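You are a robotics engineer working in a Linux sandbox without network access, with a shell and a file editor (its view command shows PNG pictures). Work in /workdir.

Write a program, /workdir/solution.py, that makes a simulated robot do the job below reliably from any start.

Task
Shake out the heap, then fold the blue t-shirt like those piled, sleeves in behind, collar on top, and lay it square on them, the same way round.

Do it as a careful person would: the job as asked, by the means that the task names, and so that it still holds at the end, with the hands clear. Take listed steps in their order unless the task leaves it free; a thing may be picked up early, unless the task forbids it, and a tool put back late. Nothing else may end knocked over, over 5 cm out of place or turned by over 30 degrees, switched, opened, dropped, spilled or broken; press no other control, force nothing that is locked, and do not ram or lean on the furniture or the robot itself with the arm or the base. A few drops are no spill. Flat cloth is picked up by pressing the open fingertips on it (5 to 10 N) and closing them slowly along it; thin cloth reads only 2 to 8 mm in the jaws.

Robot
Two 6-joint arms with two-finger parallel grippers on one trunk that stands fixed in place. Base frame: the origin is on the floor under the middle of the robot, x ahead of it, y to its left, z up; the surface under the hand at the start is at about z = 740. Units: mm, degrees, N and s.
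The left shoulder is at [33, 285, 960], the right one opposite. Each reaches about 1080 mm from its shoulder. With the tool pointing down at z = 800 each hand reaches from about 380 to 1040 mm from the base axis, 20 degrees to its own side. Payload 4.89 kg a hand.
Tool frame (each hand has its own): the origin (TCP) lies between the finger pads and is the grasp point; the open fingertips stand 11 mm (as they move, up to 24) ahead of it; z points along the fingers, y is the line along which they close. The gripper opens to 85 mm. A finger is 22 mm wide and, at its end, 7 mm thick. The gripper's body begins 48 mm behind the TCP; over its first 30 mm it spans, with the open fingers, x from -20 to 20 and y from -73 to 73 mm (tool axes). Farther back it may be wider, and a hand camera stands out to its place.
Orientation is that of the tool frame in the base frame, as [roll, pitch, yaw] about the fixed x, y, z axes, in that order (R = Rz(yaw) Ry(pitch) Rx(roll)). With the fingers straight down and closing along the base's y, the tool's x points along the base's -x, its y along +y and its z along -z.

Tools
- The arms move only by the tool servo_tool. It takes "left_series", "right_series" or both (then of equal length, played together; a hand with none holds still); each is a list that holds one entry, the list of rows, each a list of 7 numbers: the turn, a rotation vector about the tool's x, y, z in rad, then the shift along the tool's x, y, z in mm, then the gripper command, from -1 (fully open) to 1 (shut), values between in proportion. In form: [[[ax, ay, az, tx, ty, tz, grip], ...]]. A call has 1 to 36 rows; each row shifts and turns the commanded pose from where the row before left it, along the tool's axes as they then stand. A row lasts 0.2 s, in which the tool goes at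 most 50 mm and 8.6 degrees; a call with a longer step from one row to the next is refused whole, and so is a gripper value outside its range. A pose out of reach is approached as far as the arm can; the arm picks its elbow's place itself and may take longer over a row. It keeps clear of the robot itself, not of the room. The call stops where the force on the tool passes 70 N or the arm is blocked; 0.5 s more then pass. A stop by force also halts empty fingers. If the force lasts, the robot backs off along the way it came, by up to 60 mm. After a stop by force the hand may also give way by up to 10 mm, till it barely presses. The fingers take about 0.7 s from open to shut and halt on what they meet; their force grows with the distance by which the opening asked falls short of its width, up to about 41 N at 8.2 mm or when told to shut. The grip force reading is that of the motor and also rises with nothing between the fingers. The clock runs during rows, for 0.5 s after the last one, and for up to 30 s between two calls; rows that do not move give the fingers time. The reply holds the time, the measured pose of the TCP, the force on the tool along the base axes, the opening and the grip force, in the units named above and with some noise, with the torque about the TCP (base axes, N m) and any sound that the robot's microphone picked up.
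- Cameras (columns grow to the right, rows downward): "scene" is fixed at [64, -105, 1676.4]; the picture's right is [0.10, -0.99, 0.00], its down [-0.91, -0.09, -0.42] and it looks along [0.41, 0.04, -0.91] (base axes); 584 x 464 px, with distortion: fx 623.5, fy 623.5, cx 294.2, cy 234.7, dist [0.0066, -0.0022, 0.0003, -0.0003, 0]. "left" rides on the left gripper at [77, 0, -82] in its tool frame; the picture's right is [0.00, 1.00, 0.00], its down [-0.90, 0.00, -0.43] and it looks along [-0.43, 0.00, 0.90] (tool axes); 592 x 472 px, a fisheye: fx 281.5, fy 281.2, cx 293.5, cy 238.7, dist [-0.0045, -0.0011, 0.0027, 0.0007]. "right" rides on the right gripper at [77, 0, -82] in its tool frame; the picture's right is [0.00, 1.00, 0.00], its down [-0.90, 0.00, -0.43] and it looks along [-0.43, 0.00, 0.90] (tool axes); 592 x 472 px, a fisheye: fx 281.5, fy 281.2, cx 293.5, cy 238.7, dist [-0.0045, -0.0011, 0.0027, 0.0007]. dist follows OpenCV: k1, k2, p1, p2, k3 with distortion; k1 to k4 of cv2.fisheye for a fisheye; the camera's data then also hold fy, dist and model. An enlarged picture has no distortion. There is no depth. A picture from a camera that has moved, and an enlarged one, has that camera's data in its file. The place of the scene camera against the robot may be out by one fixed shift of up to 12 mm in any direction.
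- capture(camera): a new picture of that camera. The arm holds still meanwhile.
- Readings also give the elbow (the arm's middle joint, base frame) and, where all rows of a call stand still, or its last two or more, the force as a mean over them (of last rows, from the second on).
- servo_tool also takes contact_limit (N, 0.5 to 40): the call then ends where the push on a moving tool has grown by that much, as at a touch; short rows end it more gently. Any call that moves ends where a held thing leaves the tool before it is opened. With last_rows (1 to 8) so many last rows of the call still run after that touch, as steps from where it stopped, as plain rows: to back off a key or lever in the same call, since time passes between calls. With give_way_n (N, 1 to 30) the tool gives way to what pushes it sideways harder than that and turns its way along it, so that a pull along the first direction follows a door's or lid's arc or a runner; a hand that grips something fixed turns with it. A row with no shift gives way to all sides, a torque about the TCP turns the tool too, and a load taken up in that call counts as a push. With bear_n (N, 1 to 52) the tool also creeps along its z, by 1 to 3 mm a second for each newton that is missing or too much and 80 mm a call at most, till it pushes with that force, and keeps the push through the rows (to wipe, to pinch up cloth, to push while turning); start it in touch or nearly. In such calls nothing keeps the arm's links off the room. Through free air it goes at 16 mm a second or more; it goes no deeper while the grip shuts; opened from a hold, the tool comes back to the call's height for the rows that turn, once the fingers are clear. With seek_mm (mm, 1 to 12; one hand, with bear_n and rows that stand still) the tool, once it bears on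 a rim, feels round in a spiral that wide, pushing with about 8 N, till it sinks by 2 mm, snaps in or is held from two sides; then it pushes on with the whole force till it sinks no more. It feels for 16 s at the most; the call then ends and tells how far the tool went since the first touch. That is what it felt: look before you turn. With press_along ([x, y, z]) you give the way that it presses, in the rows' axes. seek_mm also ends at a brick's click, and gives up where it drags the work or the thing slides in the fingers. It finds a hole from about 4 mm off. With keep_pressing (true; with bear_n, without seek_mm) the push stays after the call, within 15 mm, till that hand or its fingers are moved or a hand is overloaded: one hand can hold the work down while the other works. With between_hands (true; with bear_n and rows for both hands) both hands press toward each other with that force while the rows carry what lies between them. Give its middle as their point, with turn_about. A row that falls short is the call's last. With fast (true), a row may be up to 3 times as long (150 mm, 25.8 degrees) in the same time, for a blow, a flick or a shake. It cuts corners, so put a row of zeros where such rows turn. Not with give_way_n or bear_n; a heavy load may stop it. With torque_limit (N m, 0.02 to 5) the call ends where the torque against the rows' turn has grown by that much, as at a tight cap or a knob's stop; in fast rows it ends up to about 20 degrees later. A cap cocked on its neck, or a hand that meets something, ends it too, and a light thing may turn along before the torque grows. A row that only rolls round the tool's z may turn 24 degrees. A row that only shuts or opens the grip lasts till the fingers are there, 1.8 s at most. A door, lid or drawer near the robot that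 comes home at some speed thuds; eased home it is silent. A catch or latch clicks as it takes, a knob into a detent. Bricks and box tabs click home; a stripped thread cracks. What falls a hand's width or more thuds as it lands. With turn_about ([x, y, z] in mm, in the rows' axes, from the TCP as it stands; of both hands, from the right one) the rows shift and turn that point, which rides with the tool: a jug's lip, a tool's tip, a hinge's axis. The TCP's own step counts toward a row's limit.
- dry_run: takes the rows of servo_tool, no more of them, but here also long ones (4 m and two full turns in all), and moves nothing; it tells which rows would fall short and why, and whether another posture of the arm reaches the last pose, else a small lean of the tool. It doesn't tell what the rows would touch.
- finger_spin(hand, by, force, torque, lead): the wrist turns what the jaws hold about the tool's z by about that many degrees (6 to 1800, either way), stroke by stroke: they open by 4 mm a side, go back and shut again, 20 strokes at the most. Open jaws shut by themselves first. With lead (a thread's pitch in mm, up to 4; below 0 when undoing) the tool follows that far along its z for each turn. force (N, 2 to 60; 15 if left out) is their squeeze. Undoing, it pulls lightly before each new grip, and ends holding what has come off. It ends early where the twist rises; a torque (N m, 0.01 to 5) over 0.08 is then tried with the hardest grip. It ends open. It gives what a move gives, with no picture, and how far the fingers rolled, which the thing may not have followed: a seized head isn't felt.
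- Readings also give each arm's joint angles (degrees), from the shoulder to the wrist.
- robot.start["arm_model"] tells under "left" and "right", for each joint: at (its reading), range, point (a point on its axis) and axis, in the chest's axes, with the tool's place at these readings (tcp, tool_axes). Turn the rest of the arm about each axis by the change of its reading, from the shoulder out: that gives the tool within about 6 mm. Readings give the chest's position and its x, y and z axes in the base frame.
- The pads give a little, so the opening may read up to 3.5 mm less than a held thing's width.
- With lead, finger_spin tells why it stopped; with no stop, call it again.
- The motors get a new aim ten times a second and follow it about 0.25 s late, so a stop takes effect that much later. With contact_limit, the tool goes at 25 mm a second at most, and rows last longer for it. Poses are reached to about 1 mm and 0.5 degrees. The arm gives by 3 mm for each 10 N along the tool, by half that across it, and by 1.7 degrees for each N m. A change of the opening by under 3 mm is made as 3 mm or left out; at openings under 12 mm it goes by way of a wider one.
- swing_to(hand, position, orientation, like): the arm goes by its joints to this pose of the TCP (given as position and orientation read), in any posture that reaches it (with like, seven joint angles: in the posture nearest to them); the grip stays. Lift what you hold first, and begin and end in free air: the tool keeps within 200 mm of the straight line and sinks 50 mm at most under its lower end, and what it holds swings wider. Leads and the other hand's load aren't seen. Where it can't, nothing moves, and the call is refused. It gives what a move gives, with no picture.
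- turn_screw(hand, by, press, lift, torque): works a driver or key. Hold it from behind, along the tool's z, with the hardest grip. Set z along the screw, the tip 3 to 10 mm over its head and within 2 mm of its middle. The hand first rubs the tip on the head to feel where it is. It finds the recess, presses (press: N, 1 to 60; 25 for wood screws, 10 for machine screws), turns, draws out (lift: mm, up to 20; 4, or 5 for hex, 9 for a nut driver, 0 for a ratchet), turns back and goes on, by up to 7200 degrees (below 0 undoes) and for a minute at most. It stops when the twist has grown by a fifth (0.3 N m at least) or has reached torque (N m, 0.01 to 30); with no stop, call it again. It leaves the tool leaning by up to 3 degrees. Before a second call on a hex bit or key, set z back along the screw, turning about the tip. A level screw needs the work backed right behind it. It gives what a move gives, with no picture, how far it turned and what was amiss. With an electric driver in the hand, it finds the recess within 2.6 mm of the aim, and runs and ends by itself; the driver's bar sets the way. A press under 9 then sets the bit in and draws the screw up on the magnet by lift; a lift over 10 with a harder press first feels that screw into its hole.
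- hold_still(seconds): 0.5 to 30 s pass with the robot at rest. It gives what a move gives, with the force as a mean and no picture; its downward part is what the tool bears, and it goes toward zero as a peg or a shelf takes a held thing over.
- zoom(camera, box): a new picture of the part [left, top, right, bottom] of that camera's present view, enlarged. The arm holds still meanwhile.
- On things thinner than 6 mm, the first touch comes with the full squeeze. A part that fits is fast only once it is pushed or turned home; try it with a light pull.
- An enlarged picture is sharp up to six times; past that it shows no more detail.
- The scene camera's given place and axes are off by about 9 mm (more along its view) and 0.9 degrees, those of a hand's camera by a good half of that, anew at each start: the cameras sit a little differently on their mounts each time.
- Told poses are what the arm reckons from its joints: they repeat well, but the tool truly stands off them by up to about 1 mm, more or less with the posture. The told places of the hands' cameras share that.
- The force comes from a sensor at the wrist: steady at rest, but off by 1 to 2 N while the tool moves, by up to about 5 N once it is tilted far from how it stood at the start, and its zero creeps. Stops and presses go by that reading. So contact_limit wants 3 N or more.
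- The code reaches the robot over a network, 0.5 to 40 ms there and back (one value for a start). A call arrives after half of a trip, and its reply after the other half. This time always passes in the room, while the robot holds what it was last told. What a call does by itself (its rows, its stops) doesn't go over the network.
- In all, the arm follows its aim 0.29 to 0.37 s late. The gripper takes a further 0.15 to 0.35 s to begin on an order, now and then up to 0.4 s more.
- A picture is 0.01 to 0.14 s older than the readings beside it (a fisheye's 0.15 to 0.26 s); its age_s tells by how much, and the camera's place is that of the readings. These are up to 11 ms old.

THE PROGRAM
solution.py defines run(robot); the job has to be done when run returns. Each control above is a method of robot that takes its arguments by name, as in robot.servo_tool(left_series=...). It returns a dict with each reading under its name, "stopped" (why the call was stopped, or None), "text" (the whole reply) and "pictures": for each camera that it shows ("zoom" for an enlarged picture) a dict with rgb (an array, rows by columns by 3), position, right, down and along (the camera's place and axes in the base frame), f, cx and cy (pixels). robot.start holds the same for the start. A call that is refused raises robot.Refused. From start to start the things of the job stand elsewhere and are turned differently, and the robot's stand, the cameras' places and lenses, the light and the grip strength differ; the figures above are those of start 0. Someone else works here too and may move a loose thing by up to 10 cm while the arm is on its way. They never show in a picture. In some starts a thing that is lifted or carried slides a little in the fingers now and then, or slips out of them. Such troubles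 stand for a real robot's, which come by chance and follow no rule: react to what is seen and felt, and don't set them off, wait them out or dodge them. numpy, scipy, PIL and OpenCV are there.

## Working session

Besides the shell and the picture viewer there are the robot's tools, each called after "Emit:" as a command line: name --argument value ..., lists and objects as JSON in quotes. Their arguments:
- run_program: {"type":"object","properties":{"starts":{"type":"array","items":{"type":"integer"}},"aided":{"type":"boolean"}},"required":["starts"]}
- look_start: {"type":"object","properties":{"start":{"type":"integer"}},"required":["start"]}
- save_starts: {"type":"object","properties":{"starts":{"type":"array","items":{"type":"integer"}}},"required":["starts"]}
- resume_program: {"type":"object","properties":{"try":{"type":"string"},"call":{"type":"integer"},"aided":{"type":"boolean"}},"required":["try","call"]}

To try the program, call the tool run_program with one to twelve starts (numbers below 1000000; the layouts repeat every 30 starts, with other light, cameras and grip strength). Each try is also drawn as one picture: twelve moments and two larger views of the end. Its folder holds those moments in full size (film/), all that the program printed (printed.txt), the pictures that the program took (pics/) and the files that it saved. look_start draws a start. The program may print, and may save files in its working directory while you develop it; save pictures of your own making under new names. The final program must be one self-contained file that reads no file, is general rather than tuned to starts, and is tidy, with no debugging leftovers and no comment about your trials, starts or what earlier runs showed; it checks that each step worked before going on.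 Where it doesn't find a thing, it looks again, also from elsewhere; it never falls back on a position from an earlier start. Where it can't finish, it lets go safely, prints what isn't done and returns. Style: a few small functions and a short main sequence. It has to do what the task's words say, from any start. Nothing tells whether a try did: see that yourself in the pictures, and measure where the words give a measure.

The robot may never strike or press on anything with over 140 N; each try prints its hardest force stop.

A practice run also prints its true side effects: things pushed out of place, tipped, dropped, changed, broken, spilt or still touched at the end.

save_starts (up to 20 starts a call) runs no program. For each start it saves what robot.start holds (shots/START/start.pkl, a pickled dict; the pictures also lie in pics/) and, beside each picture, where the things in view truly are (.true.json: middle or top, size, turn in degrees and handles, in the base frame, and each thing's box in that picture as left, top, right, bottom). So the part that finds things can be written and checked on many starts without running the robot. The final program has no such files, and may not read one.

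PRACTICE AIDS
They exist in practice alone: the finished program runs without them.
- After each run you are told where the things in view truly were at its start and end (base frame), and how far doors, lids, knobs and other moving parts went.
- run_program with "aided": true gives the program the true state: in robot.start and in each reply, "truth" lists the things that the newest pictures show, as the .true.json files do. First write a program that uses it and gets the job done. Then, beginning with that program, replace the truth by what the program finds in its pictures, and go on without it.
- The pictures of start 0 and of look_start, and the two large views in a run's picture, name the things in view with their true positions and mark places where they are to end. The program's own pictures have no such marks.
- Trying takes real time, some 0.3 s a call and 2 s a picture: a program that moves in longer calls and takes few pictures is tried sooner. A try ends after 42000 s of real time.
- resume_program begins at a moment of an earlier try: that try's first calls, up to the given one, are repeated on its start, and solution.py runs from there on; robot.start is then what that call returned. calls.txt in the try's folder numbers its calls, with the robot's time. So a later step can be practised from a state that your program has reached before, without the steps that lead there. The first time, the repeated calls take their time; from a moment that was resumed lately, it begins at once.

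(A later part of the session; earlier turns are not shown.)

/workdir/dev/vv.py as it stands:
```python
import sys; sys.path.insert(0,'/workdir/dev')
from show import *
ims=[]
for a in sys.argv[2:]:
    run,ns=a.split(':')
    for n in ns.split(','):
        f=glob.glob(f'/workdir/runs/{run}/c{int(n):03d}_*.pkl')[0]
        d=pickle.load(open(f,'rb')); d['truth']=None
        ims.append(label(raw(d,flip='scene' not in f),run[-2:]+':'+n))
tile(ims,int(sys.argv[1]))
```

```bash
cd /workdir; cat dev/t10.py; cat dev/t13.py; cat dev/show.py | head -60
```

```text
# packet fits on saved close looks
import sys,os,re; sys.path[:0]=['/workdir','/workdir/dev']; os.makedirs('/tmp/w',exist_ok=True); os.chdir('/tmp/w')
import solution as S, numpy as np, looks as L, cv2, glob
from show import tile,label
ims=[]
for d in sorted(sum([glob.glob('/workdir/runs/'+p) for p in sys.argv[1:]],[])):
    run=d.split('/')[-1]; lines=open(d+'/log.txt').read().split('\n')
    for i,l in enumerate(lines):
        if not l.startswith('strip'): continue
        v=[float(a) for a in re.findall(r'-?\d+\.?\d*',l)]
        if v[3]>450: continue
        n=int(re.findall(r'#(\d+) cap left',"\n".join(lines[:i]))[-1]); D=L.pic(run,n); pic=dict(D['pic'])
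        b=L.bench('021_start42' if 'cap right' in lines[3] and len(lines)<90 else run)
        sh=S.Shirt([pic],b,S.TABLE+10); s=S.Strip(sh,True)
        t=D['truth']; 
        print(run,s.collar.round(1),round(S.bearing(s.up),1),round(s.length,1),np.round(s.widths),round(s.bulge,1),round(s.skew,1), t and t['neck'])
        c=s.place(0,s.length/2); res=1.
        X,Y=np.meshgrid(np.arange(c[0]+180,c[0]-180,-res),np.arange(c[1]+220,c[1]-220,-res),indexing='ij')
        u,w,_=S.project(pic,np.dstack([X,Y,0*X+750])); im=cv2.remap(pic['rgb'][:,:,::-1].copy(),u.astype('f4'),w.astype('f4'),cv2.INTER_CUBIC)
        f=lambda p:(int(round(c[1]+220-p[1])),int(round(c[0]+180-p[0])))
        for p in sh.edge[0]: cv2.circle(im,f(p),0,(0,0,255),1)
        W=np.mean(s.widths)/2
        P=[s.place(W,0),s.place(W,s.length),s.place(-W,s.length),s.place(-W,0)]
        cv2.polylines(im,[np.array([f(p) for p in P])],True,(0,255,255),1); cv2.line(im,f(s.place(0,0)),f(s.place(0,s.length)),(0,255,255),1)
        ims.append(label(im,run))
tile(ims,4)
# decisions of the present code on old looks
import sys,os,time,re; sys.path[:0]=['/workdir','/workdir/dev']; os.chdir('/tmp/w')
import solution as S, numpy as np, looks as L
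S.note=lambda *a: a[0] in('crease','neat','strip') and print('      ',*[round(float(x),2) if isinstance(x,(float,np.floating)) else x for x in a])
def stub(name):
    def f(arms,bench,*a,**k):
        print('   ->',name,[ {h:np.round(p) for h,p in x.items()} if isinstance(x,dict) else (np.round(x,1) if isinstance(x,np.ndarray) else (x.middle(),len(x.points)*4) if isinstance(x,S.Shirt) else type(x).__name__) for x in a])
    return f
for n in 'shake_heap shake_by_tip spread_by_ends spread_by_side fold_far_side fold_in_half lay_on_pile take_off_pile'.split(): setattr(S,n,stub(n))
S.snap=lambda *a,**k:None
class A:
    def __init__(s,run,n): s.p={'left':L.pic(run,n)['pic'],'right':L.pic(run,n+1)['pic']}
    def picture(s,h): return s.p[h]
    def pictures(s): return list(s.p.values())
    def go(s,*a): pass
for run,n,last in L.looks(sys.argv[1]):
    log=open(f'/workdir/runs/{run}/log.txt').read()
    done=eval(re.search(rf'#{n+1} cap right.*\n=== look (\[.*?\])',log)[1]); fin=eval(re.search(r'finished (\[.*?\])',log)[1])
    print(run,n,done[-1:],'   old:',fin[len(done):][:1])
    if done[:1]!=['survey']: done=['survey']+done
    if done[-1]=='half': continue
    try: print('   =',S.advance(A(run,n),L.bench(run),done))
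    except S.Trouble as e: print('  TROUBLE',e)
import pickle,glob,sys,cv2,numpy as np
sys.path.insert(0,'/workdir/dev')
from geo import *
def load(pat):
    return [pickle.load(open(f,'rb')) for f in sorted(glob.glob(pat))]
def tile(ims,cols,out='/workdir/out/m.png'):
    h=max(i.shape[0] for i in ims);w=max(i.shape[1] for i in ims)
    ims=[np.pad(i,((0,h-i.shape[0]),(0,w-i.shape[1]),(0,0))) for i in ims]
    while len(ims)%cols: ims.append(ims[0]*0)
    cv2.imwrite(out,np.vstack([np.hstack(ims[i:i+cols]) for i in range(0,len(ims),cols)]))
def label(im,t):
    im=np.ascontiguousarray(im); cv2.putText(im,str(t),(5,20),0,0.6,(0,255,255),2); return im
def marks(im,d,fn):
    if d.get('truth'):
        for i,p in enumerate(d['truth']['own_corners']+[d['truth']['neck']]):
            u,v=fn(np.array(p)); cv2.circle(im,(int(u),int(v)),4,(0,0,255),1); cv2.putText(im,'ABCDN'[i],(int(u)+4,int(v)),0,.45,(0,0,255),1)
    return im
def top(d,res=2.,xr=(200,1100),yr=(-250,750),z=745):
    im,ok=ortho(d['pic'],z,xr,yr,res); im=im[:,:,::-1].copy()
    return marks(im,d,lambda p:((yr[1]-p[1])/res,(xr[1]-p[0])/res))
def raw(d,flip=True):
    im=d['pic']['rgb'][:,:,::-1]; h,w=im.shape[:2]
    if flip: im=im[::-1,::-1]
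    def fn(p):
        u,v,_=project(d['pic'],p); return (w-1-u,h-1-v) if flip else (u,v)
    return marks(im.copy(),d,fn)
import json
def pics(run):
    out=[]
    for f in sorted(glob.glob(f'{run}/pics/*.png')):
        p={k:(np.array(v) if isinstance(v,list) else v) for k,v in json.load(open(f[:-3]+'json')).items()}
        p['rgb']=cv2.imread(f)[:,:,::-1].copy(); out.append(dict(pic=p,name=f.split('/')[-1][:-4]))
    return out
```

```bash
cd /workdir; grep -h '^mount' runs/02[15]*/log.txt runs/030*/log.txt | paste - - ; cat dev/looks.py; python dev/vv.py 4 030_start84:2,3,6,8
```

```text
mount left [-4.9  1.8]	mount right [-0.4  4.2]
mount left [-0.3  0.4]	mount right [4.4 1.3]
mount left [ 7.4 -2.7]	mount right [-4.3 -3.4]
mount left [-2.1 -4.7]	mount right [1.4 7.1]
mount left [-1.6 -5.2]	mount right [-1.9  4.6]
mount left [ 3.5 -4.8]	mount right [-1.7 -0.6]
mount left [ 7.  -1.4]	mount right [ 1.6 -0.1]
mount left [5. 3.]	mount right [ -2.5 -10.1]
mount left [-0.8 -1.7]	mount right [-3.  10.2]
mount left [ 3.2 14.3]	mount right [ 1.8 -8.5]
mount left [ 3.  -2.1]	mount right [ 2.2 -1.2]
mount left [-1.5 -1.6]	mount right [ 4.1 -1.8]
# all saved looks (left+right picture pairs from the look poses) with bench and truth
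import sys,re,glob,pickle; sys.path[:0]=['/workdir','/workdir/dev']
import solution as S, numpy as np
def pic(run,n): return pickle.load(open(glob.glob(f'/workdir/runs/{run}/c{int(n):03d}_*.pkl')[0],'rb'))
_b={}
def bench(run):
    if run not in _b:
        try: _b[run]=S.Bench([pic(run,2)['pic'],pic(run,3)['pic']])
        except Exception: _b[run]=pickle.load(open(f'/workdir/dev/cache/bench{int(run.split("start")[1])%30}.pkl','rb'))
    return _b[run]
def looks(pat):
    for d in sorted(glob.glob(f'/workdir/runs/{pat}')):
        run=d.split('/')[-1]; L=open(d+'/log.txt').read().split('\n')
        for i,l in enumerate(L):
            m=re.match(r'#(\d+) cap left',l)
            if m and 'cap right' in L[i+1] and L[i+2].startswith('==='):
                t=re.findall(r"'(\w+)'",L[i+2]); yield run,int(m[1]),t[-1] if t else 'start'
def shirt(run,n):
    a,b=pic(run,n),pic(run,n+1)
    return S.Shirt([a['pic'],b['pic']],bench(run)),b['truth'] or a['truth']
```

View /workdir/out/m.png

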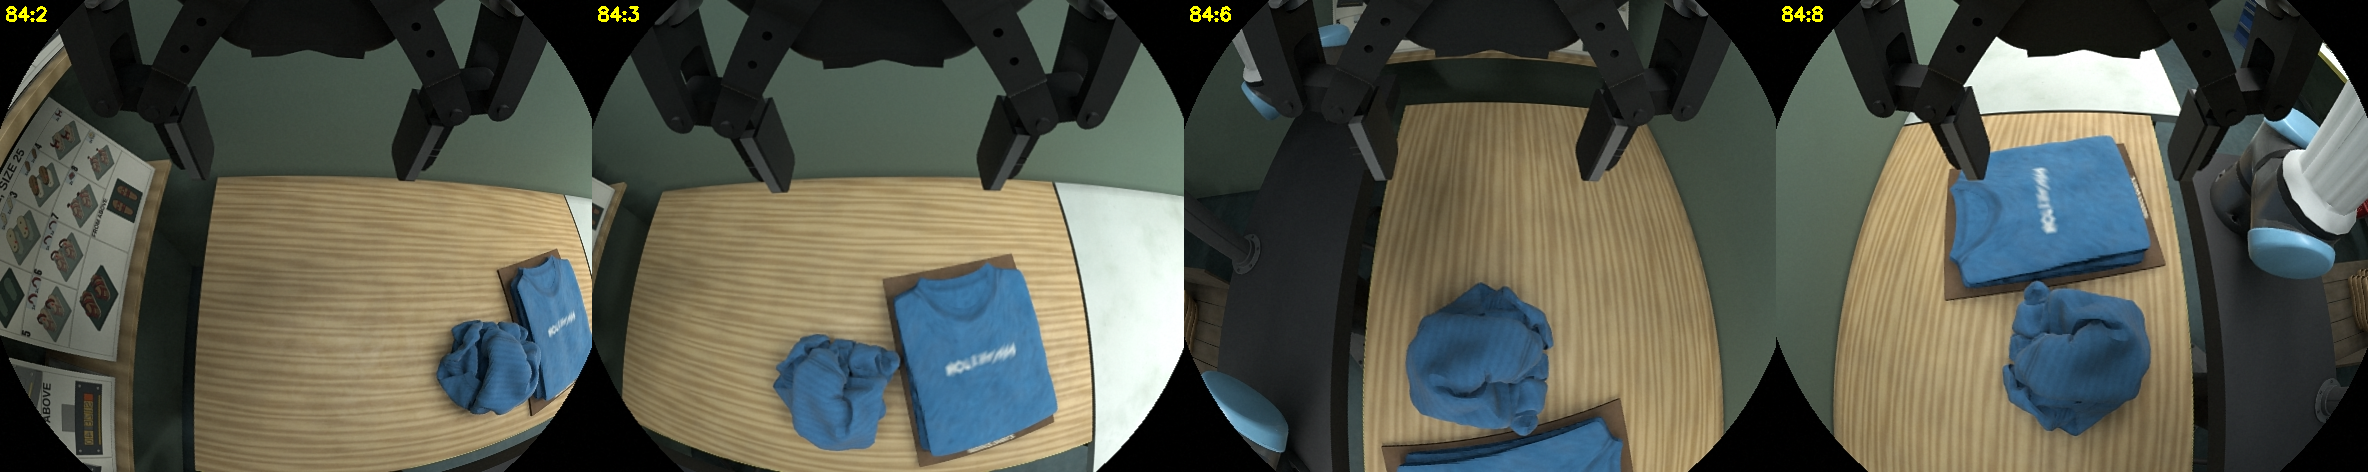

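```bash
cd /workdir; wc -l dev/p*.py; cat dev/p1_arms.py
```

```text
  207 dev/p1_arms.py
  201 dev/p2_see.py
  198 dev/p3_shirt.py
  376 dev/p4_do.py
  140 dev/p5_main.py
   25 dev/pk.py
 1147 total
"""Shake out the t-shirt, fold it like those on the pile and lay it on them."""
import cv2
import numpy as np
from scipy.spatial import cKDTree
from scipy.spatial.transform import Rotation

TABLE = 740.0
LEFT, RIGHT = HANDS = ("left", "right")
SIDE = {LEFT: 1, RIGHT: -1}
ARM_BASE = {LEFT: np.array([60.0, 420.0, 960.0]), RIGHT: np.array([60.0, -420.0, 960.0])}
TIP = 24.0          # shut fingertips ahead of the TCP
WRIST = 266.0       # wrist behind the shut fingertips
OPEN = 85.0
CAMERA = 77.0       # camera beside the TCP
GIVE = 0.3          # mm that the arm yields to each newton
BITE = 50.0         # opening with which flat cloth is pinched
THIN = 0.4          # least opening that shows cloth between the fingers
TAUT = 1.5          # pull between the hands at which cloth is taut
DROP = 530.0        # height from which the shirt hangs clear of the table by one side
WIDTH, LENGTH = 276.0, 372.0    # the folded shirt
ROLL = 6.0          # cloth taken up by the turn of a fold
VIEWS = 540, 680, 440   # x of the places from which the whole table is looked over
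STEPS = 28          # steps after which the job is given up; it takes nine if all goes well


class Trouble(Exception):
    """A step did not work; the hands let go and the shirt is looked at anew."""


def unit(degrees):
    a = np.radians(degrees)
    return np.array([np.cos(a), np.sin(a)])


def bearing(v):
    return np.degrees(np.arctan2(v[1], v[0]))


def across(v):
    """v turned a quarter to the left."""
    return np.stack([-v[..., 1], v[..., 0]], -1)


# ---------------------------------------------------------------- the arms
# A pose is [x, y, z of the shut fingertips, yaw, lean towards x, lean towards y].

def attitude(p):
    lean = Rotation.from_rotvec([p[5], -p[4], 0], degrees=True)
    return lean * Rotation.from_euler("ZY", [p[3], 180], degrees=True)


def heading(hand, xy):
    """Bearing of the plane in which the arm reaches for xy."""
    d = np.asarray(xy)[:2] - ARM_BASE[hand][:2]
    return bearing(d) + SIDE[hand] * np.degrees(np.arcsin(min(1, 134 / np.hypot(*d))))


def extension(hand, tip, leans):
    """Distance from shoulder to wrist for each lean of the fingers."""
    along = Rotation.from_rotvec(np.c_[leans[:, 1], -leans[:, 0], 0 * leans[:, 0]], degrees=True).apply([0, 0, -1])
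    w = tip - WRIST * along - ARM_BASE[hand]
    r = np.maximum(np.hypot(w[:, 0], w[:, 1]), 135)
    plane = np.arctan2(w[:, 1], w[:, 0]) + SIDE[hand] * np.arcsin(134 / r)
    pitch = np.arctan2(along[:, 0] * np.cos(plane) + along[:, 1] * np.sin(plane), -along[:, 2])
    return np.hypot(np.sqrt(r * r - 134 ** 2) - 100 * np.cos(pitch), w[:, 2] - 100 * np.sin(pitch))


def pose(hand, xy, z, yaw, level=False, lean=np.zeros(2)):
    """Fingers down, leaning no more than reach asks; `level` keeps both tips equally high."""
    tip = np.array([xy[0], xy[1], z], float)
    plane = heading(hand, tip)
    yaw = np.clip(yaw, plane - 168, plane + 168)
    more = np.arange(-34.0, 35) if level else np.arange(-30.0, 100)
    leans = lean + more[:, None] * unit(yaw if level else plane) - level * (lean @ unit(yaw + 90)) * unit(yaw + 90)
    reach = extension(hand, tip, leans)
    strain = np.maximum(reach - 785, 0) + np.maximum(270 - reach, 0)
    return np.r_[tip, yaw, leans[np.argmin(strain + 0.3 * np.abs(more))]]


def level_yaw(hand, xy, yaw):
    """The yaw nearest to this one at which the hand reaches xy with both fingertips on the table."""
    for share in np.linspace(0, 1, 7):
        nearer = yaw + share * ((heading(hand, xy) - yaw + 90) % 180 - 90)
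        p = pose(hand, xy, TABLE + 30, nearer, level=True)
        if extension(hand, p[:3], p[None, 4:])[0] < 788:
            break
    return nearer


def radius(hand, xy):
    return np.linalg.norm(xy - ARM_BASE[hand][:2], axis=-1)


def within(hand, xy, most):
    """The point nearest to xy within this radius of the arm's base."""
    return xy - (xy - ARM_BASE[hand][:2]) * max(1 - most / radius(hand, xy), 0)


def farthest(hand, y, radius):
    """The greatest x at this y within `radius` of the arm's base."""
    base = ARM_BASE[hand]
    return base[0] + np.sqrt(max(radius ** 2 - (y - base[1]) ** 2, 0))


class Arms:
    def __init__(self, robot):
        self.robot, self.reading = robot, robot.start
        self.opening = {h: OPEN if self.width(h) > 12 else 0.0 for h in HANDS}
        self.pose = {h: self.measured(h) for h in HANDS}
        self.corner = np.full(2, np.inf)
        self.mount = {h: np.zeros(3) for h in HANDS}

    def poses(self, places, level=False):
        """A pose for each hand's (xy, z, yaw). Wrists lean away from each other, the trunk and the walls."""
        apart, most = np.zeros(2), {h: 0.0 if radius(h, place[0]) > 900 else 32.0 for h, place in places.items()}
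        x, y = places[LEFT][0] if LEFT in places else (0, 0)
        outward = np.clip((470 - x) / 4, 0, 50) * np.clip((-y - 60) / 160, 0, 1)
        for _ in range(4):
            result = {}
            for h, (xy, z, yaw) in places.items():
                lean = -SIDE[h] * unit(bearing(apart)) * min(np.linalg.norm(apart), most[h])
                lean += np.clip((xy - self.corner + [115, 90]) / [2, 4.5], 0, [30, 16]) - [outward, 0]
                result[h] = pose(h, xy, z, yaw, level, lean)
            if len(result) == 2:
                gap = np.subtract(*(result[h][:2] - attitude(result[h]).apply([0, 0, WRIST])[:2] for h in HANDS))
                apart += unit(bearing(gap)) * max(245 + 35 * (0 in most.values()) - np.linalg.norm(gap), 0) / 9
        return result

    def width(self, hand):
        return self.reading[hand + "_grip_width"]

    def holds(self, hand, least=THIN):
        return self.opening[hand] == 0 and self.width(hand) > least

    def force(self, hand):
        return np.array(self.reading[hand + "_force"], float)

    def tool(self, hand):
        turn = Rotation.from_euler("xyz", self.reading[hand + "_orientation"], degrees=True)
        return np.array(self.reading[hand + "_position"], float), turn

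    def measured(self, hand):
        tcp, turn = self.tool(hand)
        along = turn.apply([0, 0, 1])
        lean = unit(bearing(along)) * np.degrees(np.arccos(np.clip(-along[2], -1, 1)))
        upright = Rotation.from_rotvec([-lean[1], lean[0], 0], degrees=True) * turn
        plane = heading(hand, tcp)
        yaw = plane + (bearing(upright.apply([-1, 0, 0])) - plane + 180) % 360 - 180
        return np.r_[tcp + TIP * along, yaw, lean]

    def rows(self, hand, track):
        at, turn = self.tool(hand)
        last, rows = self.pose[hand], []
        for p, opening in track:
            step = np.zeros(6)
            if not np.array_equal(p, last):
                aim = attitude(p)
                tcp = p[:3] - aim.apply([0, 0, TIP])
                step = np.r_[(turn.inv() * aim).as_rotvec(), turn.inv().apply(tcp - at)]
                at, turn, last = tcp, aim, p
            rows.append([*step.tolist(), float(1 - 2 * opening / OPEN)])
        return rows

    def go(self, *legs):
        """Each leg is a dict: a pose for left and right, `grip` ({hand: opening}), `step` (mm a row)."""
        now, opening = dict(self.pose), dict(self.opening)
        hands = [h for h in HANDS if any(h in leg or h in leg.get("grip", ()) for leg in legs)]
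        tracks = {h: [] for h in hands}
        for leg in legs:
            opening.update(leg.get("grip", {}))
            gap = {h: leg.get(h, now[h]) - now[h] for h in hands}
            n = max(max(np.linalg.norm(g[:3]) / leg.get("step", 90), np.linalg.norm(g[3:]) / 18)
                    for g in gap.values())
            n = max(1, int(np.ceil(n - 0.1)))
            for h in hands:
                tracks[h] += [(now[h] + gap[h] * (k / n), opening[h]) for k in range(1, n + 1)]
                now[h] = tracks[h][-1][0]
        for first in range(0, len(tracks[hands[0]]), 36):
            self.play({h: t[first:first + 36] for h, t in tracks.items()})

    def play(self, tracks):
        series = {h + "_series": [self.rows(h, t)] for h, t in tracks.items()}
        try:
            self.reading = self.robot.servo_tool(**series, fast=True)
        except self.robot.Refused as why:
            self.pose = {h: self.measured(h) for h in HANDS}
            raise Trouble(f"a move was refused: {why}")
        stopped = self.reading["stopped"]
        if any(np.linalg.norm((self.measured(h) - track[-1][0])[:3]) > 40 for h, track in tracks.items()):
            stopped = stopped or "an arm fell short of its aim"
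        for h, track in tracks.items():
            self.pose[h], self.opening[h] = track[-1]
            if stopped or np.linalg.norm((self.measured(h) - self.pose[h])[:3]) > 4:
                self.pose[h] = self.measured(h)
            if stopped:
                self.opening[h] = min(self.width(h), OPEN) if self.width(h) > 12 else 0.0
        if stopped:
            raise Trouble(stopped)

    def picture(self, camera):
        pic = self.robot.capture(camera=camera)["pictures"][camera]
        if camera == "scene": return pic  #DBG
        return dict(pic, position=pic["position"] + self.tool(camera)[1].apply(self.mount[camera]))

    def pictures(self):
        return [self.picture(h) for h in HANDS]
```

```bash
cd /workdir; cat dev/p2_see.py
```

```text
# ---------------------------------------------------------------- seeing

CELL = 2.0
WOOD = -0.41        # blueness of the table
GRID = np.stack(np.meshgrid(np.arange(100, 1300, CELL), np.arange(-860, 940, CELL), indexing="ij"), -1)

# Half of the flat shirt's outline: mm to the side of its middle, mm down from the collar.
COLLAR, SHOULDER, ARMPIT, HEM = (80, 0), (207, 66), (234, 275), (230, 677)
BODY = [[(-80, 0), (-40, 20), (40, 20), COLLAR, SHOULDER], [(234, 295), (232, 480)]]
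SLEEVES = [[SHOULDER, (368, 177), (283, 280), ARMPIT]], [[SHOULDER, (339, 219), (281, 305), (234, 288)]]
PRINT = 186
CORNER = [[(231, 540), HEM, (90, 677)]]
FOLDED = [(0, 8), (70, 0), (85, 14), (137, 22), (137, 352), (0, 352)]


def project(pic, points):
    """Pixel of each point in a hand's fisheye picture, and whether it lies in view."""
    d = points - np.asarray(pic["position"])
    x, y, z = d @ np.asarray(pic["right"]), d @ np.asarray(pic["down"]), d @ np.asarray(pic["along"])
    r = np.hypot(x, y) + 1e-9
    angle = np.arctan2(r, z)
    scale = angle * np.polyval([*pic["dist"][::-1], 1], angle ** 2) / r
    u, v = pic["cx"] + pic["f"] * x * scale, pic["cy"] + pic["fy"] * y * scale
    rows, columns = pic["rgb"].shape[:2]
    return u, v, (angle < 1.0) & (u > 1) & (v > 1) & (u < columns - 2) & (v < rows - 2)


def blueness(pic):
    """log(blue / red), balanced on the wood; nan on the dark fingers."""
    rgb = cv2.GaussianBlur(np.asarray(pic["rgb"], np.float32), (0, 0), 0.7) + 3
    blue, bright = np.log(rgb[..., 2] / rgb[..., 0]), rgb.max(2)
    wood = (blue < -0.2) & (bright > 90)
    if wood.sum() > 3000:
        blue -= np.median(blue[wood]) - WOOD
    dark = (bright < 0.3 * np.percentile(bright, 90)) & (blue < 0.55)
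    blue[cv2.dilate(cv2.morphologyEx(dark.astype("u1"), cv2.MORPH_OPEN, disc(4)), disc(4)) > 0] = np.nan
    return blue


def disc(mm):
    return cv2.getStructuringElement(cv2.MORPH_ELLIPSE, (2 * int(mm / CELL) + 1,) * 2)


def plan(pics, z):
    """Blueness of the plane at height z on GRID, from the picture that sees each place best."""
    points = np.dstack([GRID[::4, ::4], np.full(GRID[::4, ::4].shape[:2], z)])
    fine = [(np.indices(GRID.shape[:2])[k] / 4).astype("f4") for k in (1, 0)]
    total, weights = 0, 0
    for pic in pics:
        u, v, seen = project(pic, points)
        worth = seen * (np.linalg.norm(points - np.asarray(pic["position"]), axis=2) / 500) ** -16
        u, v, worth = (cv2.remap(a.astype("f4"), *fine, cv2.INTER_LINEAR) for a in (u, v, worth))
        blue = cv2.remap(blueness(pic), u, v, cv2.INTER_LINEAR, borderValue=np.nan)
        worth[np.isnan(blue)] = 0
        total, weights = total + np.nan_to_num(blue) * worth, weights + worth
    return np.where(weights > 0, total / np.maximum(weights, 1e-30), np.nan)


def largest(mask):
    count, labels, stats, _ = cv2.connectedComponentsWithStats(mask.astype("u1"))
    return labels == 1 + np.argmax(stats[1:, cv2.CC_STAT_AREA]) if count > 1 else labels > 0


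def filled(mask):
    outlines, _ = cv2.findContours(mask.astype("u1"), cv2.RETR_EXTERNAL, cv2.CHAIN_APPROX_NONE)
    return cv2.drawContours(np.zeros(mask.shape, "u1"), outlines, -1, 1, -1) > 0


def blue_parts(blue):
    core = cv2.morphologyEx((blue > 0.45).astype("u1"), cv2.MORPH_OPEN, disc(4))
    return (cv2.dilate(core, disc(4)) > 0) & (blue > 0.12)


def lettering(blue, mask):
    """The points of the pale print that lie within a mask of cloth."""
    shade = cv2.medianBlur((np.nan_to_num(blue, nan=1).clip(0, 1) * 255).astype("u1"), 31) / 255
    return GRID[(cv2.erode(mask.astype("u1"), disc(8)) > 0) & (blue < shade - 0.3)]


def rim(mask, blue):
    """Points and outward normals of the mask's outline where it borders on wood."""
    outlines, _ = cv2.findContours(mask.astype("u1"), cv2.RETR_EXTERNAL, cv2.CHAIN_APPROX_NONE)
    j, i = np.vstack([o[::2, 0] for o in outlines]).T
    slope = np.stack([g[i, j] for g in np.gradient(cv2.GaussianBlur(mask.astype("f4"), (0, 0), 2.5))], -1)
    normals = -slope / (np.linalg.norm(slope, axis=1, keepdims=True) + 1e-9)
    points = GRID[i, j] + normals * CELL / 2
    real = at(blue, points + 7 * normals) < -0.1
    return points[real], normals[real]


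def at(chart, points):
    cells = np.clip(np.round((points - GRID[0, 0]) / CELL).astype(int), 0, np.array(chart.shape) - 1)
    return chart[cells[..., 0], cells[..., 1]]


def turned(points, degrees):
    c, s = unit(degrees)
    return np.asarray(points, float) @ np.array([[c, s], [-s, c]])


def pattern(lines, side=1):
    """Points and outward normals along lines of corners, in a frame whose x points to the collar."""
    lines = [np.array([(-down, side * out) for out, down in line], float) for line in lines]
    points, normals = [], []
    for a, b in (pair for line in lines for pair in zip(line, line[1:])):
        length = np.linalg.norm(b - a)
        n = int(np.ceil(length / 12))
        points += [a + (b - a) * (k + 0.5) / n for k in range(n)]
        normals += [-side * across((b - a) / length)] * n
    return np.array(points), np.array(normals)


class Match:
    """A pattern drawn onto an outline: its origin, the bearing of its x and the share of it that fits."""

    def __init__(self, edge, shape, centre, angle):
        points, normals = edge
        tree, middle = cKDTree(np.c_[points, 14 * normals]), shape[0].mean(0)
        for limit in (25, 20, 16, 13, 11, 11, 11):
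            own, facing = turned(shape[0] - middle, angle), turned(shape[1], angle)
            distance, k = tree.query(np.c_[centre + own, 14 * facing])
            fits = distance < limit
            lever = np.c_[facing, np.sum(across(own) * facing, 1) / 100][fits]
            off = np.sum((points[k] - centre - own) * facing, 1)[fits]
            shift = np.linalg.solve(lever.T @ lever + 0.3 * np.eye(3), lever.T @ off)
            centre, angle = centre + shift[:2], angle + np.degrees(shift[2] / 100)
        self.origin, self.angle = centre - turned(middle, angle), angle
        self.share, self.misfit = fits.mean(), np.minimum(distance, 11).mean()

    def place(self, out, down):
        return self.origin + turned(np.stack([-np.asarray(down), out], -1), self.angle)


def matches(edge, shape, angles, about=None, count=8):
    """The likeliest places of a pattern on an outline, found by votes."""
    points, normals = edge[0][::2], edge[1][::2]
    peaks = []
    for angle in angles if len(points) > 20 else ():
        i, j = np.nonzero(normals @ turned(shape[1], angle).T > 0.93)
        votes = points[i] - turned(shape[0] - shape[0].mean(0), angle)[j]
        if about is not None:
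            votes = votes[np.linalg.norm(votes - about, axis=1) < 110]
        box = np.histogram2d(*votes.T, bins=(120, 180), range=((100, 1300), (-860, 940)))[0]
        box = cv2.GaussianBlur(box, (3, 3), 0.8)
        k = np.unravel_index(np.argmax(box), box.shape)
        peaks.append((-box[k], angle, GRID[0, 0] + 10 * np.array(k) + 5))
    return [Match(edge, shape, centre, angle) for _, angle, centre in sorted(peaks)[:count]]


class Pile:
    """The folded shirts: middle, bearing of the collar, size and height of the top."""

    def __init__(self, pic, about=None, top=TABLE + 45):
        blue = plan([pic], top - 6)
        self.mask = mask = filled(blue_parts(blue))
        if not mask.any():
            raise Trouble("the pile is not in view")
        edge, shape = rim(mask, blue), [np.vstack(a) for a in zip(pattern([FOLDED]), pattern([FOLDED], -1))]
        found = matches(edge, shape, range(0, 360, 4), about)
        found += [Match(edge, shape, m.origin + turned(shape[0].mean(0), m.angle), m.angle + 180) for m in found]
        best = min(found, key=lambda m: m.misfit, default=None)
        if best is None or best.share < 0.5:
            raise Trouble("the pile is not in view")
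        self.angle, self.top, self.share = (best.angle + 180) % 360 - 180, top, best.share
        points, normals = turned(edge[0] - best.origin, -best.angle), turned(edge[1], -best.angle)

        def side(axis, sign, expected):
            own = points[(sign * normals[:, axis] > 0.8) & (np.abs(points[:, axis] - expected) < 15)
                         & (np.abs(points - [-FOLDED[-1][1] / 2, 0]) < 200).all(1), axis]
            return sign * np.percentile(sign * own, 85 if expected == 0 else 50) if len(own) > 10 else expected

        half, length = FOLDED[-2]
        collar, fold, left, right = side(0, 1, 0), side(0, -1, -length), side(1, 1, half), side(1, -1, -half)
        self.length, self.width = collar - fold, left - right
        self.centre = best.place((left + right) / 2, -(collar + fold) / 2)
        self.left = self.centre[1] + np.abs(unit(self.angle)[::-1]) @ [self.length, self.width] / 2
        self.print = self.print_on(blue, mask)

    def print_on(self, blue, mask):
        """The lettering on top, in the pile's own axes."""
        points = lettering(blue, mask)
        return turned(points[self.covers(points, 0)] - self.centre, -self.angle)

    def is_topped(self, pic):
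        """Whether a shirt now lies face up and square on the pile, with nothing hanging over its edges."""
        blue = plan([pic], self.top + 4)
        mask = filled(blue_parts(blue))
        new = GRID[mask & (cv2.dilate(self.mask.astype("u1"), disc(4)) == 0)]
        over, text = np.sum(self.covers(new, 90) & ~self.covers(new, 25)) * CELL ** 2, self.print_on(blue, mask)
        note("topped", "over", over, "print", len(self.print), len(text), self.print.mean(0), len(text) and text.mean(0))  #DBG
        if over > 120 or len(text) < 0.6 * len(self.print):
            return False
        slope = np.polyfit(text[:, 1], text[:, 0], 1)[0]
        note("slope", slope)  #DBG
        return abs(slope) < 0.12 and (np.abs(text.mean(0) - [LENGTH / 2 - PRINT - 2, 0]) < [20, 25]).all()

    def covers(self, points, margin):
        own = np.abs(turned(points - self.centre, -self.angle))
        return (own[..., 0] < self.length / 2 + margin) & (own[..., 1] < self.width / 2 + margin)
```

```bash
cd /workdir; cat dev/p3_shirt.py
```

```text
class Bench:
    """The table's edges and the pile."""

    def __init__(self, pics):
        blue = plan(pics, TABLE)
        wood = cv2.morphologyEx((blue < -0.2).astype("u1"), cv2.MORPH_OPEN, disc(10)) > 0
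        wood &= largest(cv2.dilate((wood | blue_parts(blue)).astype("u1"), disc(6)))
        xs, ys = GRID[wood.sum(1) * CELL > 200, 0, 0], GRID[0, wood.sum(0) * CELL > 200, 1]
        if not len(xs) or not len(ys):
            raise Trouble("the table is not in view")
        self.near, self.far, self.left = xs[0], xs[-1], ys[-1]
        self.pile = Pile(pics[-1])

    def workable(self, points):
        """Whether the fingers can come down on the table at these points."""
        x, y = points[..., 0], points[..., 1]
        return ((x > max(self.near + 22, 345)) & (x < self.far - 88) & (y < self.left - 14)
                & ~self.pile.covers(points, 42))


class Shirt:
    """The loose shirt as seen from above."""

    def __init__(self, pics, bench, z=TABLE + 5):
        self.bench, self.blue = bench, plan(pics, z)
        off = np.maximum.reduce([GRID[..., 0] - bench.far, GRID[..., 1] - bench.left, bench.near - GRID[..., 0]])
        self.blue[bench.pile.covers(GRID, 22) | (off > 70)] = np.nan
        parts = blue_parts(self.blue)
        self.blue[(off > -12) & ~parts] = WOOD
        self.mask = filled(largest(cv2.morphologyEx(parts.astype("u1"), cv2.MORPH_CLOSE, disc(6))))
        self.points = GRID[self.mask]
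        if len(self.points) * CELL ** 2 < 15000:
            raise Trouble("the shirt is not in view")
        self.edge = rim(self.mask, self.blue)
        self.depth = cv2.distanceTransform(self.mask.astype("u1"), cv2.DIST_L2, 5) * CELL
        self.lettering = lettering(self.blue, self.mask)

    def middle(self):
        """The point of the cloth nearest to its middle that is clear of the pile."""
        inside = GRID[self.depth >= min(16, self.depth.max())]
        return inside[np.argmin(np.linalg.norm(inside - self.points.mean(0), axis=1)
                                + 1e4 * self.bench.pile.covers(inside, 42))]

    def tip(self, hand, score):
        """The point in reach, a little inside the outline, at which `score` is highest."""
        inside = GRID[self.depth >= 16]
        inside = inside[self.bench.workable(inside) & (radius(hand, inside) < 1000)]
        if not len(inside):
            raise Trouble("the shirt lies out of reach")
        return inside[np.argmax(score(inside))]

    def axis(self):
        """The direction, to the left, of the outline's longest chord, and its length."""
        hull = cv2.convexHull(self.points.astype("f4"))[:, 0]
        chords = (hull[:, None] - hull).reshape(-1, 2)
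        chord = chords[np.argmax(np.linalg.norm(chords, axis=1))]
        return unit((bearing(chord) + 20) % 180 - 20), np.linalg.norm(chord)

    def last_cloth(self, start, way, inset):
        """Going from `start` along `way`: the point that lies `inset` before the cloth ends."""
        line = start + np.arange(0, 160.0)[:, None] * way
        return line[np.argmin(np.r_[at(self.mask, line[:-1]), False])] - inset * way

    def collar(self, start, up):
        """Where the line from `start` along `up` is level with the top of the collar."""
        along, aside = turned(self.points - start, -bearing(up)).T
        return start + up * (np.sort(np.where(np.abs(aside) < 130, along, 0))[-25] + 2)

    def flanks(self):
        """The sides of the shirt that lie flat from collar to armpit, the clearest first."""
        found = []
        for side in (1, -1):
            shapes = [pattern(BODY + sleeve, side) for sleeve in SLEEVES]
            fits = [Flank(self, m, side) for s in shapes for m in matches(self.edge, s, range(0, 360, 6), count=5)]
            found += sorted(fits, key=lambda f: -f.score)[:1]
        return sorted(found, key=lambda f: -f.score)

    def free_side(self):
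        """Shoulder and hem corner of the near side of a shirt that lies doubled from collar to hem, or None."""
        shapes = [pattern([[(150, 36)] + sleeve[0]]) for sleeve in SLEEVES]
        fits = [m for shape in shapes for m in matches(self.edge, shape, range(30, 85, 6), count=4)]
        sleeve = min(fits, key=lambda m: m.misfit, default=None)
        if sleeve is None or sleeve.share < 0.72:
            return None
        due, top = sleeve.place(*HEM), sleeve.place(205, 80)
        corner = self.tip(RIGHT, lambda p: p @ unit(sleeve.angle + 150) - 1e4 * (np.linalg.norm(p - due, axis=1) > 240))
        if 460 < np.linalg.norm(corner - sleeve.place(355, 195)) < 590:
            return {LEFT: self.tip(LEFT, lambda p: -np.linalg.norm(p - top, axis=1)), RIGHT: corner}


def loose_shirt(pics, bench, z=TABLE + 5):
    """The shirt beside the pile, or None if these pictures show none."""
    try:
        return Shirt(pics, bench, z)
    except Trouble:
        return None


class Flank:
    """One side of the shirt: shoulder, sleeve and side seam, and the hem's corner if it lies square."""

    def __init__(self, shirt, match, side):
        self.shirt, self.side, share, body = shirt, side, match.share, pattern(BODY, side)
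        self.match = match = Match(shirt.edge, body, match.origin + turned(body[0].mean(0), match.angle), match.angle)
        self.up, self.out = unit(match.angle), side * unit(match.angle + 90)
        out, down = np.meshgrid(np.arange(0, 200, 20), np.arange(90, 500, 20))
        self.score = (share + match.share) / 2 - 2 * np.mean(at(shirt.blue, match.place(side * out, down)) < -0.1)
        shape = pattern(CORNER, side)
        expected = match.origin + turned(shape[0].mean(0), match.angle)
        corners = matches(shirt.edge, shape, match.angle + np.arange(-18, 19, 6), expected, 3)
        self.corner = min(corners, key=lambda m: m.misfit, default=None)
        own = turned(shirt.lettering - match.origin, -match.angle)
        self.lettering = np.sum((np.abs(own[:, 0] + PRINT) < 45) & (np.abs(own[:, 1]) < 110)) * CELL ** 2

    def square(self):
        if self.corner is None or self.corner.share < 0.75:
            return False
        seam = self.corner.place(self.side * HEM[0], HEM[1]) - self.match.place(self.side * ARMPIT[0], ARMPIT[1])
        return abs(np.linalg.norm(seam) - HEM[1] + ARMPIT[1]) < 40 and abs(seam @ self.out) < 45

    def shoulder(self, out):
        return self.shirt.last_cloth(self.match.place(self.side * out, 100), self.up, 20)

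    def hem(self, out):
        return self.shirt.last_cloth(self.corner.place(self.side * out, HEM[1] - 60), -unit(self.corner.angle), 20)

    def hem_corner(self):
        """The corner between side seam and hem, if there is one near its due place."""
        due = self.match.place(self.side * HEM[0], HEM[1])
        corner = self.shirt.tip(RIGHT, lambda p: p @ (0.5 * self.out - self.up)
                                - 1e4 * (np.linalg.norm(p - due, axis=1) > 170))
        return corner if np.linalg.norm(corner - due) <= 170 else None

    def sleeve(self):
        """The outermost point of the sleeve at which the left hand can pinch it, or None."""
        points = self.match.place(self.side * np.array([332, 318, 305, 290, 275]), [186, 190, 190, 175, 155])
        points = points[(at(self.shirt.depth, points) > 14) & self.shirt.bench.workable(points)]
        return min(points, key=lambda p: max(radius(LEFT, p), 950), default=None)

    def crease(self):
        """The ends, at shoulder and hem, of the fold on the other side, if it is straight and in its place."""
        up, left = turned(self.shirt.points - self.match.origin, -self.match.angle).T
        stations = np.linspace(60, 635, 30)
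        out = np.array([np.max(-self.side * left[np.abs(up + s) < 4], initial=0) for s in stations]) + CELL / 2
        line = robust_line(stations, out)
        ends = self.match.place(-self.side * np.polyval(line, [50, 650]), [50, 650])
        halves = np.polyval(line, 50), (self.corner.place(self.side * HEM[0], 650) - ends[1]) @ self.out - HEM[0]
        wave = np.abs(out - np.polyval(line, stations)).max()
        note("crease", np.array(halves), wave)  #DBG
        return ends if wave < 14 and (np.abs(np.subtract(halves, WIDTH / 2)) < [18, 25]).all() else None


class Strip:
    """The shirt with both sides folded in and its collar to the left, measured along its length.

    It points along the middle between its sides or, if `boxed`, along the smallest box round it."""

    def __init__(self, shirt, boxed=False):
        self.shirt, centre = shirt, shirt.points.mean(0)
        along, aside = turned(shirt.points - centre, -90).T
        stations = np.linspace(along.max() - 60, along.min() + 35, 40)
        slices = [aside[np.abs(along - s) < 4] for s in stations]
        sides = np.array([(s.max(), s.min()) if len(s) else (0, 0) for s in slices]).T
        lines = [robust_line(stations, side) for side in sides]
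        self.bulge = max(np.max(sign * (s - np.polyval(k, stations))) for sign, s, k in zip((1, -1), sides, lines))
        self.widths = np.polyval(lines[0] - lines[1], stations[[0, -1]]) + CELL
        slope, offset = (lines[0] + lines[1]) / 2
        self.up = unit(box_bearing(shirt.points) if boxed else 90 + np.degrees(np.arctan(slope)))
        self.collar = shirt.collar(centre - [offset, 0], self.up)
        points, normals = shirt.edge
        down, out = (self.collar - points) @ self.up, (points - self.collar) @ across(self.up)
        on = (normals @ self.up < -0.8) & (np.abs(out) < 115) & (down > 100)
        slope, self.length = robust_line(out[on], down[on]) if on.sum() > 12 else (0, down.max())
        self.skew = abs(slope) * self.widths[1] / 2

    def neat(self, length):
        return (abs(self.length - length) < 0.04 * length and (np.abs(self.widths - WIDTH - 6) < 24).all()
                and self.bulge < 13 and self.skew < 14)

    def place(self, out, down):
        return self.collar - down * self.up + out * across(self.up)


def box_bearing(points):
    def area(angle):
        return np.prod(np.diff(np.percentile(turned(points, -angle), [0.5, 99.5], axis=0), axis=0))

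    return min(np.arange(75, 105, 0.25), key=area)


def robust_line(x, y):
    weights = np.ones(len(x))
    for _ in range(8):
        line = np.polyfit(x, y, 1, w=weights)
        weights = 1 / np.hypot(y - np.polyval(line, x), 3)
    return line
```

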